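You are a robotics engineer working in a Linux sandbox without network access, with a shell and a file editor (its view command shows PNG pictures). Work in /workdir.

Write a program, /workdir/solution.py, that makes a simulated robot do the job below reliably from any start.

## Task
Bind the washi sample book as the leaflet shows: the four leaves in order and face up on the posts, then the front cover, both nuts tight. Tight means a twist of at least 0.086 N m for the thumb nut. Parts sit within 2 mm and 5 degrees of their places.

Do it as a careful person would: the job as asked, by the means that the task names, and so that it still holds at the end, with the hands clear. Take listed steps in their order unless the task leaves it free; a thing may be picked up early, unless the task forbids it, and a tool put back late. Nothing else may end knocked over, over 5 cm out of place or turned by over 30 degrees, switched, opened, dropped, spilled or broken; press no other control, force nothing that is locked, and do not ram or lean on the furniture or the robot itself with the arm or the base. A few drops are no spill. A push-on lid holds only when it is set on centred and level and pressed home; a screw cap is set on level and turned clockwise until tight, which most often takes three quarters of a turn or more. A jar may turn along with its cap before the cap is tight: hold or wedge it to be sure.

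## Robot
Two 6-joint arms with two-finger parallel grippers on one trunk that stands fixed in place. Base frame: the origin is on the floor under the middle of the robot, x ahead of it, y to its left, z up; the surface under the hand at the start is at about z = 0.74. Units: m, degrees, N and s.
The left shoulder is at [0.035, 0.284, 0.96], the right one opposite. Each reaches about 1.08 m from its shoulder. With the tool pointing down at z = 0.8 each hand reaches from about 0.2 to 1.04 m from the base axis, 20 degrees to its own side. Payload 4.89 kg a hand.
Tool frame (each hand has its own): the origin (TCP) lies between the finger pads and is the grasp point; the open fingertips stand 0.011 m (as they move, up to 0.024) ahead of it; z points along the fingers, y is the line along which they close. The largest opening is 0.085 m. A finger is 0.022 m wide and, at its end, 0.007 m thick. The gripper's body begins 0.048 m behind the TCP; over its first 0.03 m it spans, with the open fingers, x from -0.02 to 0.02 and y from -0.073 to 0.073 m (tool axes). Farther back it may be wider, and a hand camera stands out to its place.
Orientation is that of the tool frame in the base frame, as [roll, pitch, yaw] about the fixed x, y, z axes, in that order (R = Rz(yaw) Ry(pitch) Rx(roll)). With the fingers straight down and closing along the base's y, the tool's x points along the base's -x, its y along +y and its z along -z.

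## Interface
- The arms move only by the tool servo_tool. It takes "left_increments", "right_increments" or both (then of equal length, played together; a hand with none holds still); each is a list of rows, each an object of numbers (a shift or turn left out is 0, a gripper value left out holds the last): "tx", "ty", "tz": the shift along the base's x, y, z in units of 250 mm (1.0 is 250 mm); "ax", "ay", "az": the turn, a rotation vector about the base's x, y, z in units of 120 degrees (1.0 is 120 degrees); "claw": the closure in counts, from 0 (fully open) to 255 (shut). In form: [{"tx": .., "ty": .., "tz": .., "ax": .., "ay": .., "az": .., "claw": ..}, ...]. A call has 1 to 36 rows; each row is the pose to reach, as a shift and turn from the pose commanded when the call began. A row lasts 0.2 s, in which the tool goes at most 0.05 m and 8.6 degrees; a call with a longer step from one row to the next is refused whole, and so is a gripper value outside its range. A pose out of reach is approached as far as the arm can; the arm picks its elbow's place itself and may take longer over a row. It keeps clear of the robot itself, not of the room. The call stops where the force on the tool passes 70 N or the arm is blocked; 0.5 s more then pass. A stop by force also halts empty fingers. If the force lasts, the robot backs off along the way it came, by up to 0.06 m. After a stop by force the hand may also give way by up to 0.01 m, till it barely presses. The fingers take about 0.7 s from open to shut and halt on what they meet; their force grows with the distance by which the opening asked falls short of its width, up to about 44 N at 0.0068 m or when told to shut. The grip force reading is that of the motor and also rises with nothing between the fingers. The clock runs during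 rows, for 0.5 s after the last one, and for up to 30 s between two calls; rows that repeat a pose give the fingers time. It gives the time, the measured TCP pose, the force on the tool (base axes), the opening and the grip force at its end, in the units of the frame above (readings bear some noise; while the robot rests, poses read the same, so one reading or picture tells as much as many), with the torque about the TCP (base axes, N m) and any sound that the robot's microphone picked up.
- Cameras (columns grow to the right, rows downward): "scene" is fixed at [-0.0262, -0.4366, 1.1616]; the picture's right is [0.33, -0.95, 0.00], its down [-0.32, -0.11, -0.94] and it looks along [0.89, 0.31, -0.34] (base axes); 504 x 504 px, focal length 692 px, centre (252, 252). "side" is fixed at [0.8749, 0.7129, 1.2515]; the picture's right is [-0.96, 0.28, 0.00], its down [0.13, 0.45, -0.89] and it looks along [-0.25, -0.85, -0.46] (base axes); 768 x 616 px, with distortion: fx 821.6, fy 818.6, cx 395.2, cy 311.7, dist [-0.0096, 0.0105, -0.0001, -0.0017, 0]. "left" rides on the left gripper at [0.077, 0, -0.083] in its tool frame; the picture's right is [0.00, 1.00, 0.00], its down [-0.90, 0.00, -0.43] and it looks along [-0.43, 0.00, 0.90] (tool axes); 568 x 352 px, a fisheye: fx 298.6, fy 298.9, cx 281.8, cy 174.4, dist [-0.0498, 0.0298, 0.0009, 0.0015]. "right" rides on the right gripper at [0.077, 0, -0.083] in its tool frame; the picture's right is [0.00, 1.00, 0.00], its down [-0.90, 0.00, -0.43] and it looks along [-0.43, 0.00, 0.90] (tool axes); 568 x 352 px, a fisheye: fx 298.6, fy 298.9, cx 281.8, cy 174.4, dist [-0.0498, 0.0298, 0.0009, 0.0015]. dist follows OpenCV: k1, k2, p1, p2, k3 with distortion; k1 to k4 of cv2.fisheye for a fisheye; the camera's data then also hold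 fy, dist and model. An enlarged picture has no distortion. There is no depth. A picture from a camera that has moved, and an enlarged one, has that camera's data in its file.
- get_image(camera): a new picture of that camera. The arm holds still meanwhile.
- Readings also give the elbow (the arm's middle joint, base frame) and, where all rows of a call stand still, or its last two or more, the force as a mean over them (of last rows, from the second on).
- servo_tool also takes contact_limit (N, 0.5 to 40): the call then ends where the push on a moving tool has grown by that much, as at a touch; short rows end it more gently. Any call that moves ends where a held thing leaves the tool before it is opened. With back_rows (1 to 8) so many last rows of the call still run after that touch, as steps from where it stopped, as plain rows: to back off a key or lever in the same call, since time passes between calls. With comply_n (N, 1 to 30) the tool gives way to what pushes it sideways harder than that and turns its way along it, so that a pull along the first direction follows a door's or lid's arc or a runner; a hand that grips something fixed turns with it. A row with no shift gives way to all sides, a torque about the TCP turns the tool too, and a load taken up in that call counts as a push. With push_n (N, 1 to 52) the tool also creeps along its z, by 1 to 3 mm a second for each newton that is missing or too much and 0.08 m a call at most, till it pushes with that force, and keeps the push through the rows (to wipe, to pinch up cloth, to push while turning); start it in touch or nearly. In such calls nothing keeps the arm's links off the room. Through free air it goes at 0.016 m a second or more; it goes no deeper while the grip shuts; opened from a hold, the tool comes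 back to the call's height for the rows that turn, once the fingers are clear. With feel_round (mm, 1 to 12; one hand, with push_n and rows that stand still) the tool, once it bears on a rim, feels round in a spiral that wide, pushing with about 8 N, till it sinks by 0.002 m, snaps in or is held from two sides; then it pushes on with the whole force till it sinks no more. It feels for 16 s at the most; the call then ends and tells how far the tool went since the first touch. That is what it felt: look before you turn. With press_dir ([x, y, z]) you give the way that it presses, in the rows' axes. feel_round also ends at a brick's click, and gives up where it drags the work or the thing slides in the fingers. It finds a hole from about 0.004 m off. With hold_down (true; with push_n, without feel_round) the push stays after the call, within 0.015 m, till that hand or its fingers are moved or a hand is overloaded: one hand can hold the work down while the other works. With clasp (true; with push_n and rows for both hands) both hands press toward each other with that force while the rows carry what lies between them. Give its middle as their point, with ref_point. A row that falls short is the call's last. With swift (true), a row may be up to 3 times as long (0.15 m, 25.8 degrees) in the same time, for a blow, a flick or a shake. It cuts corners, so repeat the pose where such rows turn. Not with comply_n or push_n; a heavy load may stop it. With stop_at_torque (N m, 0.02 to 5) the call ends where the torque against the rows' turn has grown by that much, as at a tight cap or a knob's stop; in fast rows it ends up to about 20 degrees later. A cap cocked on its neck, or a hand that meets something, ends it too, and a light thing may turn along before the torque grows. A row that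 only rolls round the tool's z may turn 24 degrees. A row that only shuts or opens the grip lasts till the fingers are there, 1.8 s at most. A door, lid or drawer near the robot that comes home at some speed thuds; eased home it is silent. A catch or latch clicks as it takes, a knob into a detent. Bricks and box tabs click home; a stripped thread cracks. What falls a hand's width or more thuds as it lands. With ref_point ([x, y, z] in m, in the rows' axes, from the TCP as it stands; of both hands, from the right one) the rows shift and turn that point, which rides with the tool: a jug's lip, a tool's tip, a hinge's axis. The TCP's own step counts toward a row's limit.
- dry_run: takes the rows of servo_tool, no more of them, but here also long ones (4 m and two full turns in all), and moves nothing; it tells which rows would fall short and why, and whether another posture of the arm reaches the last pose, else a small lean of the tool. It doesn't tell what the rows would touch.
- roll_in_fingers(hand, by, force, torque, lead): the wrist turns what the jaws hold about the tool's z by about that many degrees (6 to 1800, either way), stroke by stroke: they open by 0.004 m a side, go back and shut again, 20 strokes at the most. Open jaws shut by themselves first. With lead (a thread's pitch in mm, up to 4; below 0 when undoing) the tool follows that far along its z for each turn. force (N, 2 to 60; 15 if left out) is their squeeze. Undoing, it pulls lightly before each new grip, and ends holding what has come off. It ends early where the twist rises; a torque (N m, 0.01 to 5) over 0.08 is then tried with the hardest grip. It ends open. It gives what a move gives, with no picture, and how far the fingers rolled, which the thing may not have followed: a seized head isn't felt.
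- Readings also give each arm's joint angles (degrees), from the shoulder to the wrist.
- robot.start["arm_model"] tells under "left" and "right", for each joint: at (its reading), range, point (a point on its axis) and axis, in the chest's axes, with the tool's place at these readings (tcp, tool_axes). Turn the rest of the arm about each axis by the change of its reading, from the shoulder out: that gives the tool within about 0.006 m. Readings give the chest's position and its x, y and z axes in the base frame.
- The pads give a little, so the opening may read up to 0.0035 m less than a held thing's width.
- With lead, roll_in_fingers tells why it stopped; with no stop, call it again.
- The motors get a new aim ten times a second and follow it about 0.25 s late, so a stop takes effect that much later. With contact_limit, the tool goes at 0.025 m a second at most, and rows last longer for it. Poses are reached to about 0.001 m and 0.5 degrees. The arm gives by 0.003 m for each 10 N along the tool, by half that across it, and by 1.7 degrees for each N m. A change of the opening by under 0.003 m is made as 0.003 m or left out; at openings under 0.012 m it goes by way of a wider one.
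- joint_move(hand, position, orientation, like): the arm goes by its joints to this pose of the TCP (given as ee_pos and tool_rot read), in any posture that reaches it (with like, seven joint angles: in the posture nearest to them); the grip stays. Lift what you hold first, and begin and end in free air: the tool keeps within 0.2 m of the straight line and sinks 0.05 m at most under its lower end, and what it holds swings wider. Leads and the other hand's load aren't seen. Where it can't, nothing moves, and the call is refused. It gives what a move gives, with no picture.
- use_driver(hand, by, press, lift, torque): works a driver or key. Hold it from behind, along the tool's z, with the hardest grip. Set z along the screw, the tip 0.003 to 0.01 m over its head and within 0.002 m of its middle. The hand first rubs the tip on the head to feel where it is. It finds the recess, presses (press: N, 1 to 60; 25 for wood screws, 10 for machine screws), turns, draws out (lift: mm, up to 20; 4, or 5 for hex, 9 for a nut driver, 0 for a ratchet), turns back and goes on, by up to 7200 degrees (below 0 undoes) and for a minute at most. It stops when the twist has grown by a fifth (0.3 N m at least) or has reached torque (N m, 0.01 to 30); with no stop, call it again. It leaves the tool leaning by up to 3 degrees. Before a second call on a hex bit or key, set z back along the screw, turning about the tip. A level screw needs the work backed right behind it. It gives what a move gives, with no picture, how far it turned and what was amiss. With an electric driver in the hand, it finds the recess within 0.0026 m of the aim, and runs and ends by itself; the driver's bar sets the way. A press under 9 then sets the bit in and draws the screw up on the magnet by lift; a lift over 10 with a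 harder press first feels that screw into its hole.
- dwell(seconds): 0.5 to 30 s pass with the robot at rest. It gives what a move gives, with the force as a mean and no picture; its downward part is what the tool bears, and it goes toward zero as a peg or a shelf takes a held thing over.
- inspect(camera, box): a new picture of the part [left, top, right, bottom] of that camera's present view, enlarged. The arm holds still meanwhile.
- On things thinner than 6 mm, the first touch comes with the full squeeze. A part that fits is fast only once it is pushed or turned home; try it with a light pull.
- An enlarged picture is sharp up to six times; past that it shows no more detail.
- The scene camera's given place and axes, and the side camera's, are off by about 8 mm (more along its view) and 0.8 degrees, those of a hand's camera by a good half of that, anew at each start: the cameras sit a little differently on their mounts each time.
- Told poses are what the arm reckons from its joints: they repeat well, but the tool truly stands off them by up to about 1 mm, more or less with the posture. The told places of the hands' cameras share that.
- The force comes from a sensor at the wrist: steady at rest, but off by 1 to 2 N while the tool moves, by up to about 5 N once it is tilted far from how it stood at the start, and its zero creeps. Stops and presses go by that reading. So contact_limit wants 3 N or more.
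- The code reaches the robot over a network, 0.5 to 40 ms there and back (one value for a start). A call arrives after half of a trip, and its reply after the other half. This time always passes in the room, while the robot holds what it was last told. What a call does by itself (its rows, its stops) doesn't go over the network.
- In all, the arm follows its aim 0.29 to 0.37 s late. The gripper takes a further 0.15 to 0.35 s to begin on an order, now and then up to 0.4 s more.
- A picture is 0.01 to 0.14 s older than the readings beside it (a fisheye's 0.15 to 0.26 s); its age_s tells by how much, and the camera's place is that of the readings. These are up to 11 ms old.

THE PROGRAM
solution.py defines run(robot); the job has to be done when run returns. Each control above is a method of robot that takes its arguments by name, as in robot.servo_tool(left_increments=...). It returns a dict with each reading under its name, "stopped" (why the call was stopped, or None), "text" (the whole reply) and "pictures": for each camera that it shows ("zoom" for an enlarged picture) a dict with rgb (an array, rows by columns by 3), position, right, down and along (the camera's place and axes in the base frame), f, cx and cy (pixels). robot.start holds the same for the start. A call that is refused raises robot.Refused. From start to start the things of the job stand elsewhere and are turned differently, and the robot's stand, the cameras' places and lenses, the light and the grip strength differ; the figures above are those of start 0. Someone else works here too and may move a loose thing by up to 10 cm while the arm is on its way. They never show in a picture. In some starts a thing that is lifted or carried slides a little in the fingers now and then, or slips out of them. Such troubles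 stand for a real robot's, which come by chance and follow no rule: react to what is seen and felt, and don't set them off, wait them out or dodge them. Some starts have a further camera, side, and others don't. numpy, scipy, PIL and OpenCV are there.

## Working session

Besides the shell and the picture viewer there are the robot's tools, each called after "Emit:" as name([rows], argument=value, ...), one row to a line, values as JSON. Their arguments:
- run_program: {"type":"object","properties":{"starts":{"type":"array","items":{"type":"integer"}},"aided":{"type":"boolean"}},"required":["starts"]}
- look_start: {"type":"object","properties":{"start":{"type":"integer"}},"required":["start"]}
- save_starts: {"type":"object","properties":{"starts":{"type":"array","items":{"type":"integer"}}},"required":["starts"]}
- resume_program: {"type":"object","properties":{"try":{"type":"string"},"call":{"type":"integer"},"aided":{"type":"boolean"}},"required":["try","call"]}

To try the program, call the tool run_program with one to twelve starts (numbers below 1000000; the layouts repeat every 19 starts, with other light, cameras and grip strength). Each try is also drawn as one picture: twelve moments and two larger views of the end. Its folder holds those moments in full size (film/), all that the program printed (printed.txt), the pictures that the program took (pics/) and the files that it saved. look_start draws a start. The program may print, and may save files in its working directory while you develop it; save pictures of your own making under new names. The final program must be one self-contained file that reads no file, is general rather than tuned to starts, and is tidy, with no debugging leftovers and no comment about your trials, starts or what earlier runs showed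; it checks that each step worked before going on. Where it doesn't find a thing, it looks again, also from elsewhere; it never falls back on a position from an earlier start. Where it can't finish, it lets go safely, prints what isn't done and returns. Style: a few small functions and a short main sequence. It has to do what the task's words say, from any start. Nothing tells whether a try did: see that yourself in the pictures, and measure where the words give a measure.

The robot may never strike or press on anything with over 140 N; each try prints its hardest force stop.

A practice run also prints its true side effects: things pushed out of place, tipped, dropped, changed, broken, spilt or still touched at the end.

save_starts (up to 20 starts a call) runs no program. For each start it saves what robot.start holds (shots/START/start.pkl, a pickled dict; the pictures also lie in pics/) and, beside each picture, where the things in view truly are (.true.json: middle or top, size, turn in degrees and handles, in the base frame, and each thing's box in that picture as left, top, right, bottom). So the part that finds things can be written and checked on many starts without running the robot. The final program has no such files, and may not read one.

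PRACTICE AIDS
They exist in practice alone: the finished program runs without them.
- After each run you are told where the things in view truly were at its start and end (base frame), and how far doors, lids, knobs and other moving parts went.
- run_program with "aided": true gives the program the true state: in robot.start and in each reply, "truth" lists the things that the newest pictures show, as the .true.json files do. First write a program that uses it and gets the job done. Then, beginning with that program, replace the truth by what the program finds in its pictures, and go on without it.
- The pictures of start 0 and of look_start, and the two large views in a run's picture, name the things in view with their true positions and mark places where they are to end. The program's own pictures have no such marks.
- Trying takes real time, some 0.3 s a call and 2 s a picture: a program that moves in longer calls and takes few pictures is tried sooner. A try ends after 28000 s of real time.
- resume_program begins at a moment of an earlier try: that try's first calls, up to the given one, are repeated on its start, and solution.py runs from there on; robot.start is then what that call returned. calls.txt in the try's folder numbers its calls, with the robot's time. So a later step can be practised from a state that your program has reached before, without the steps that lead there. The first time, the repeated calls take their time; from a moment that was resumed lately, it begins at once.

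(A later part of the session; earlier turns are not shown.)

View /workdir/v/m.png

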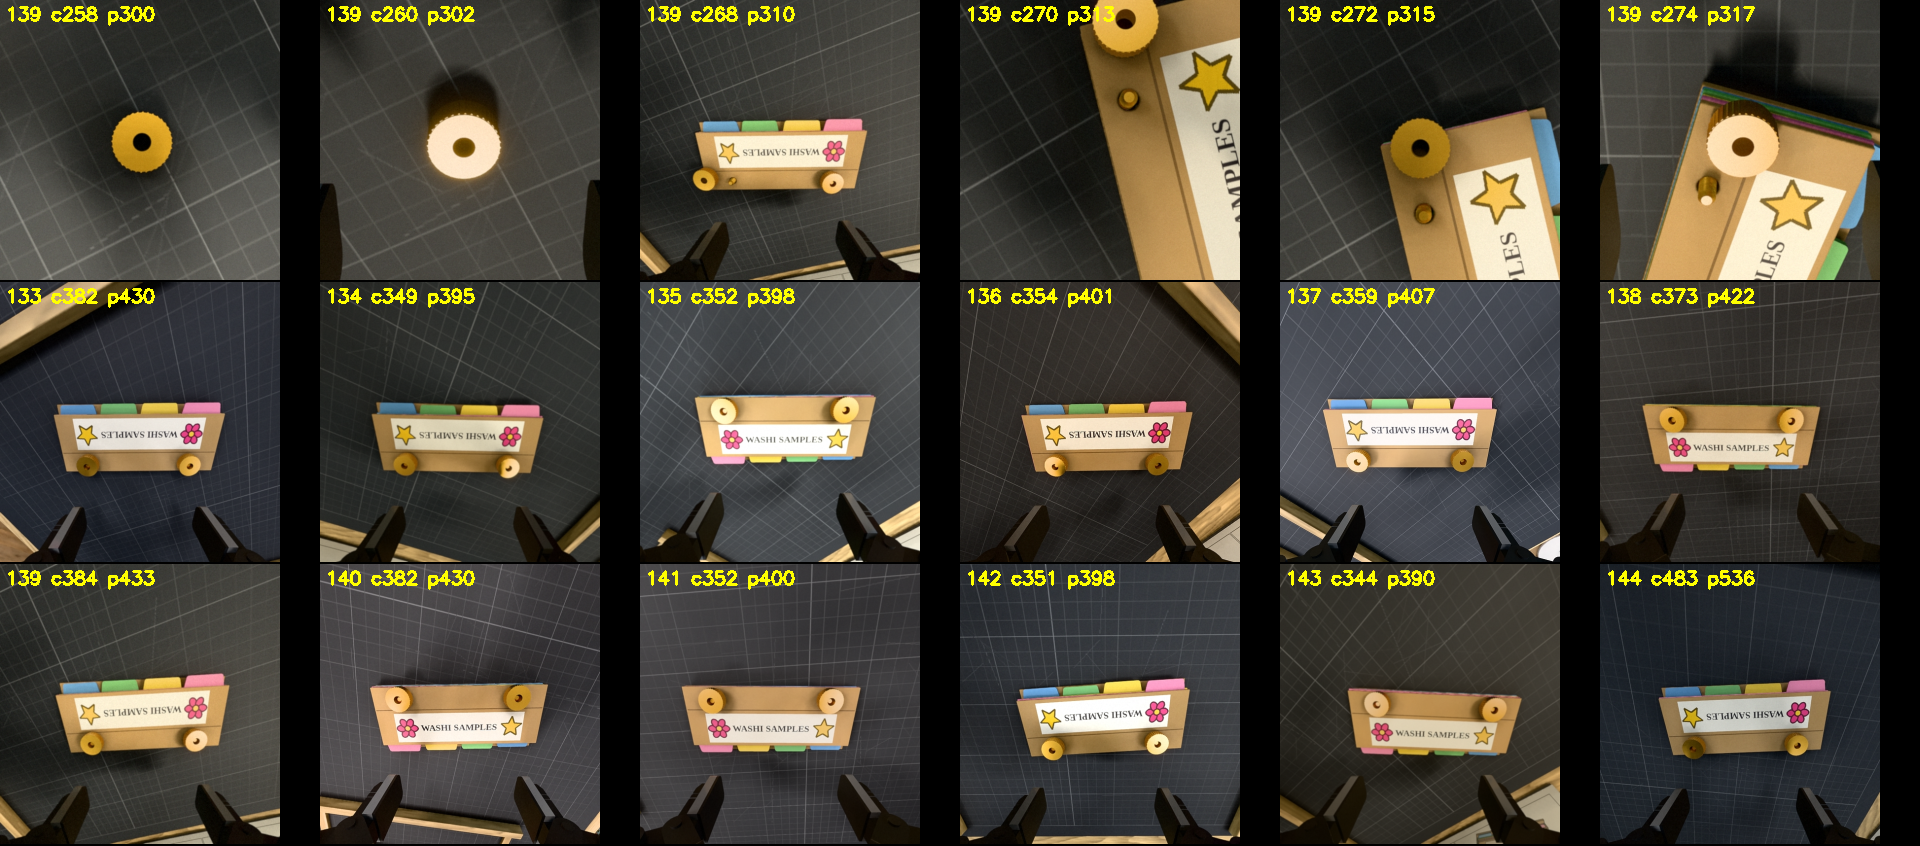

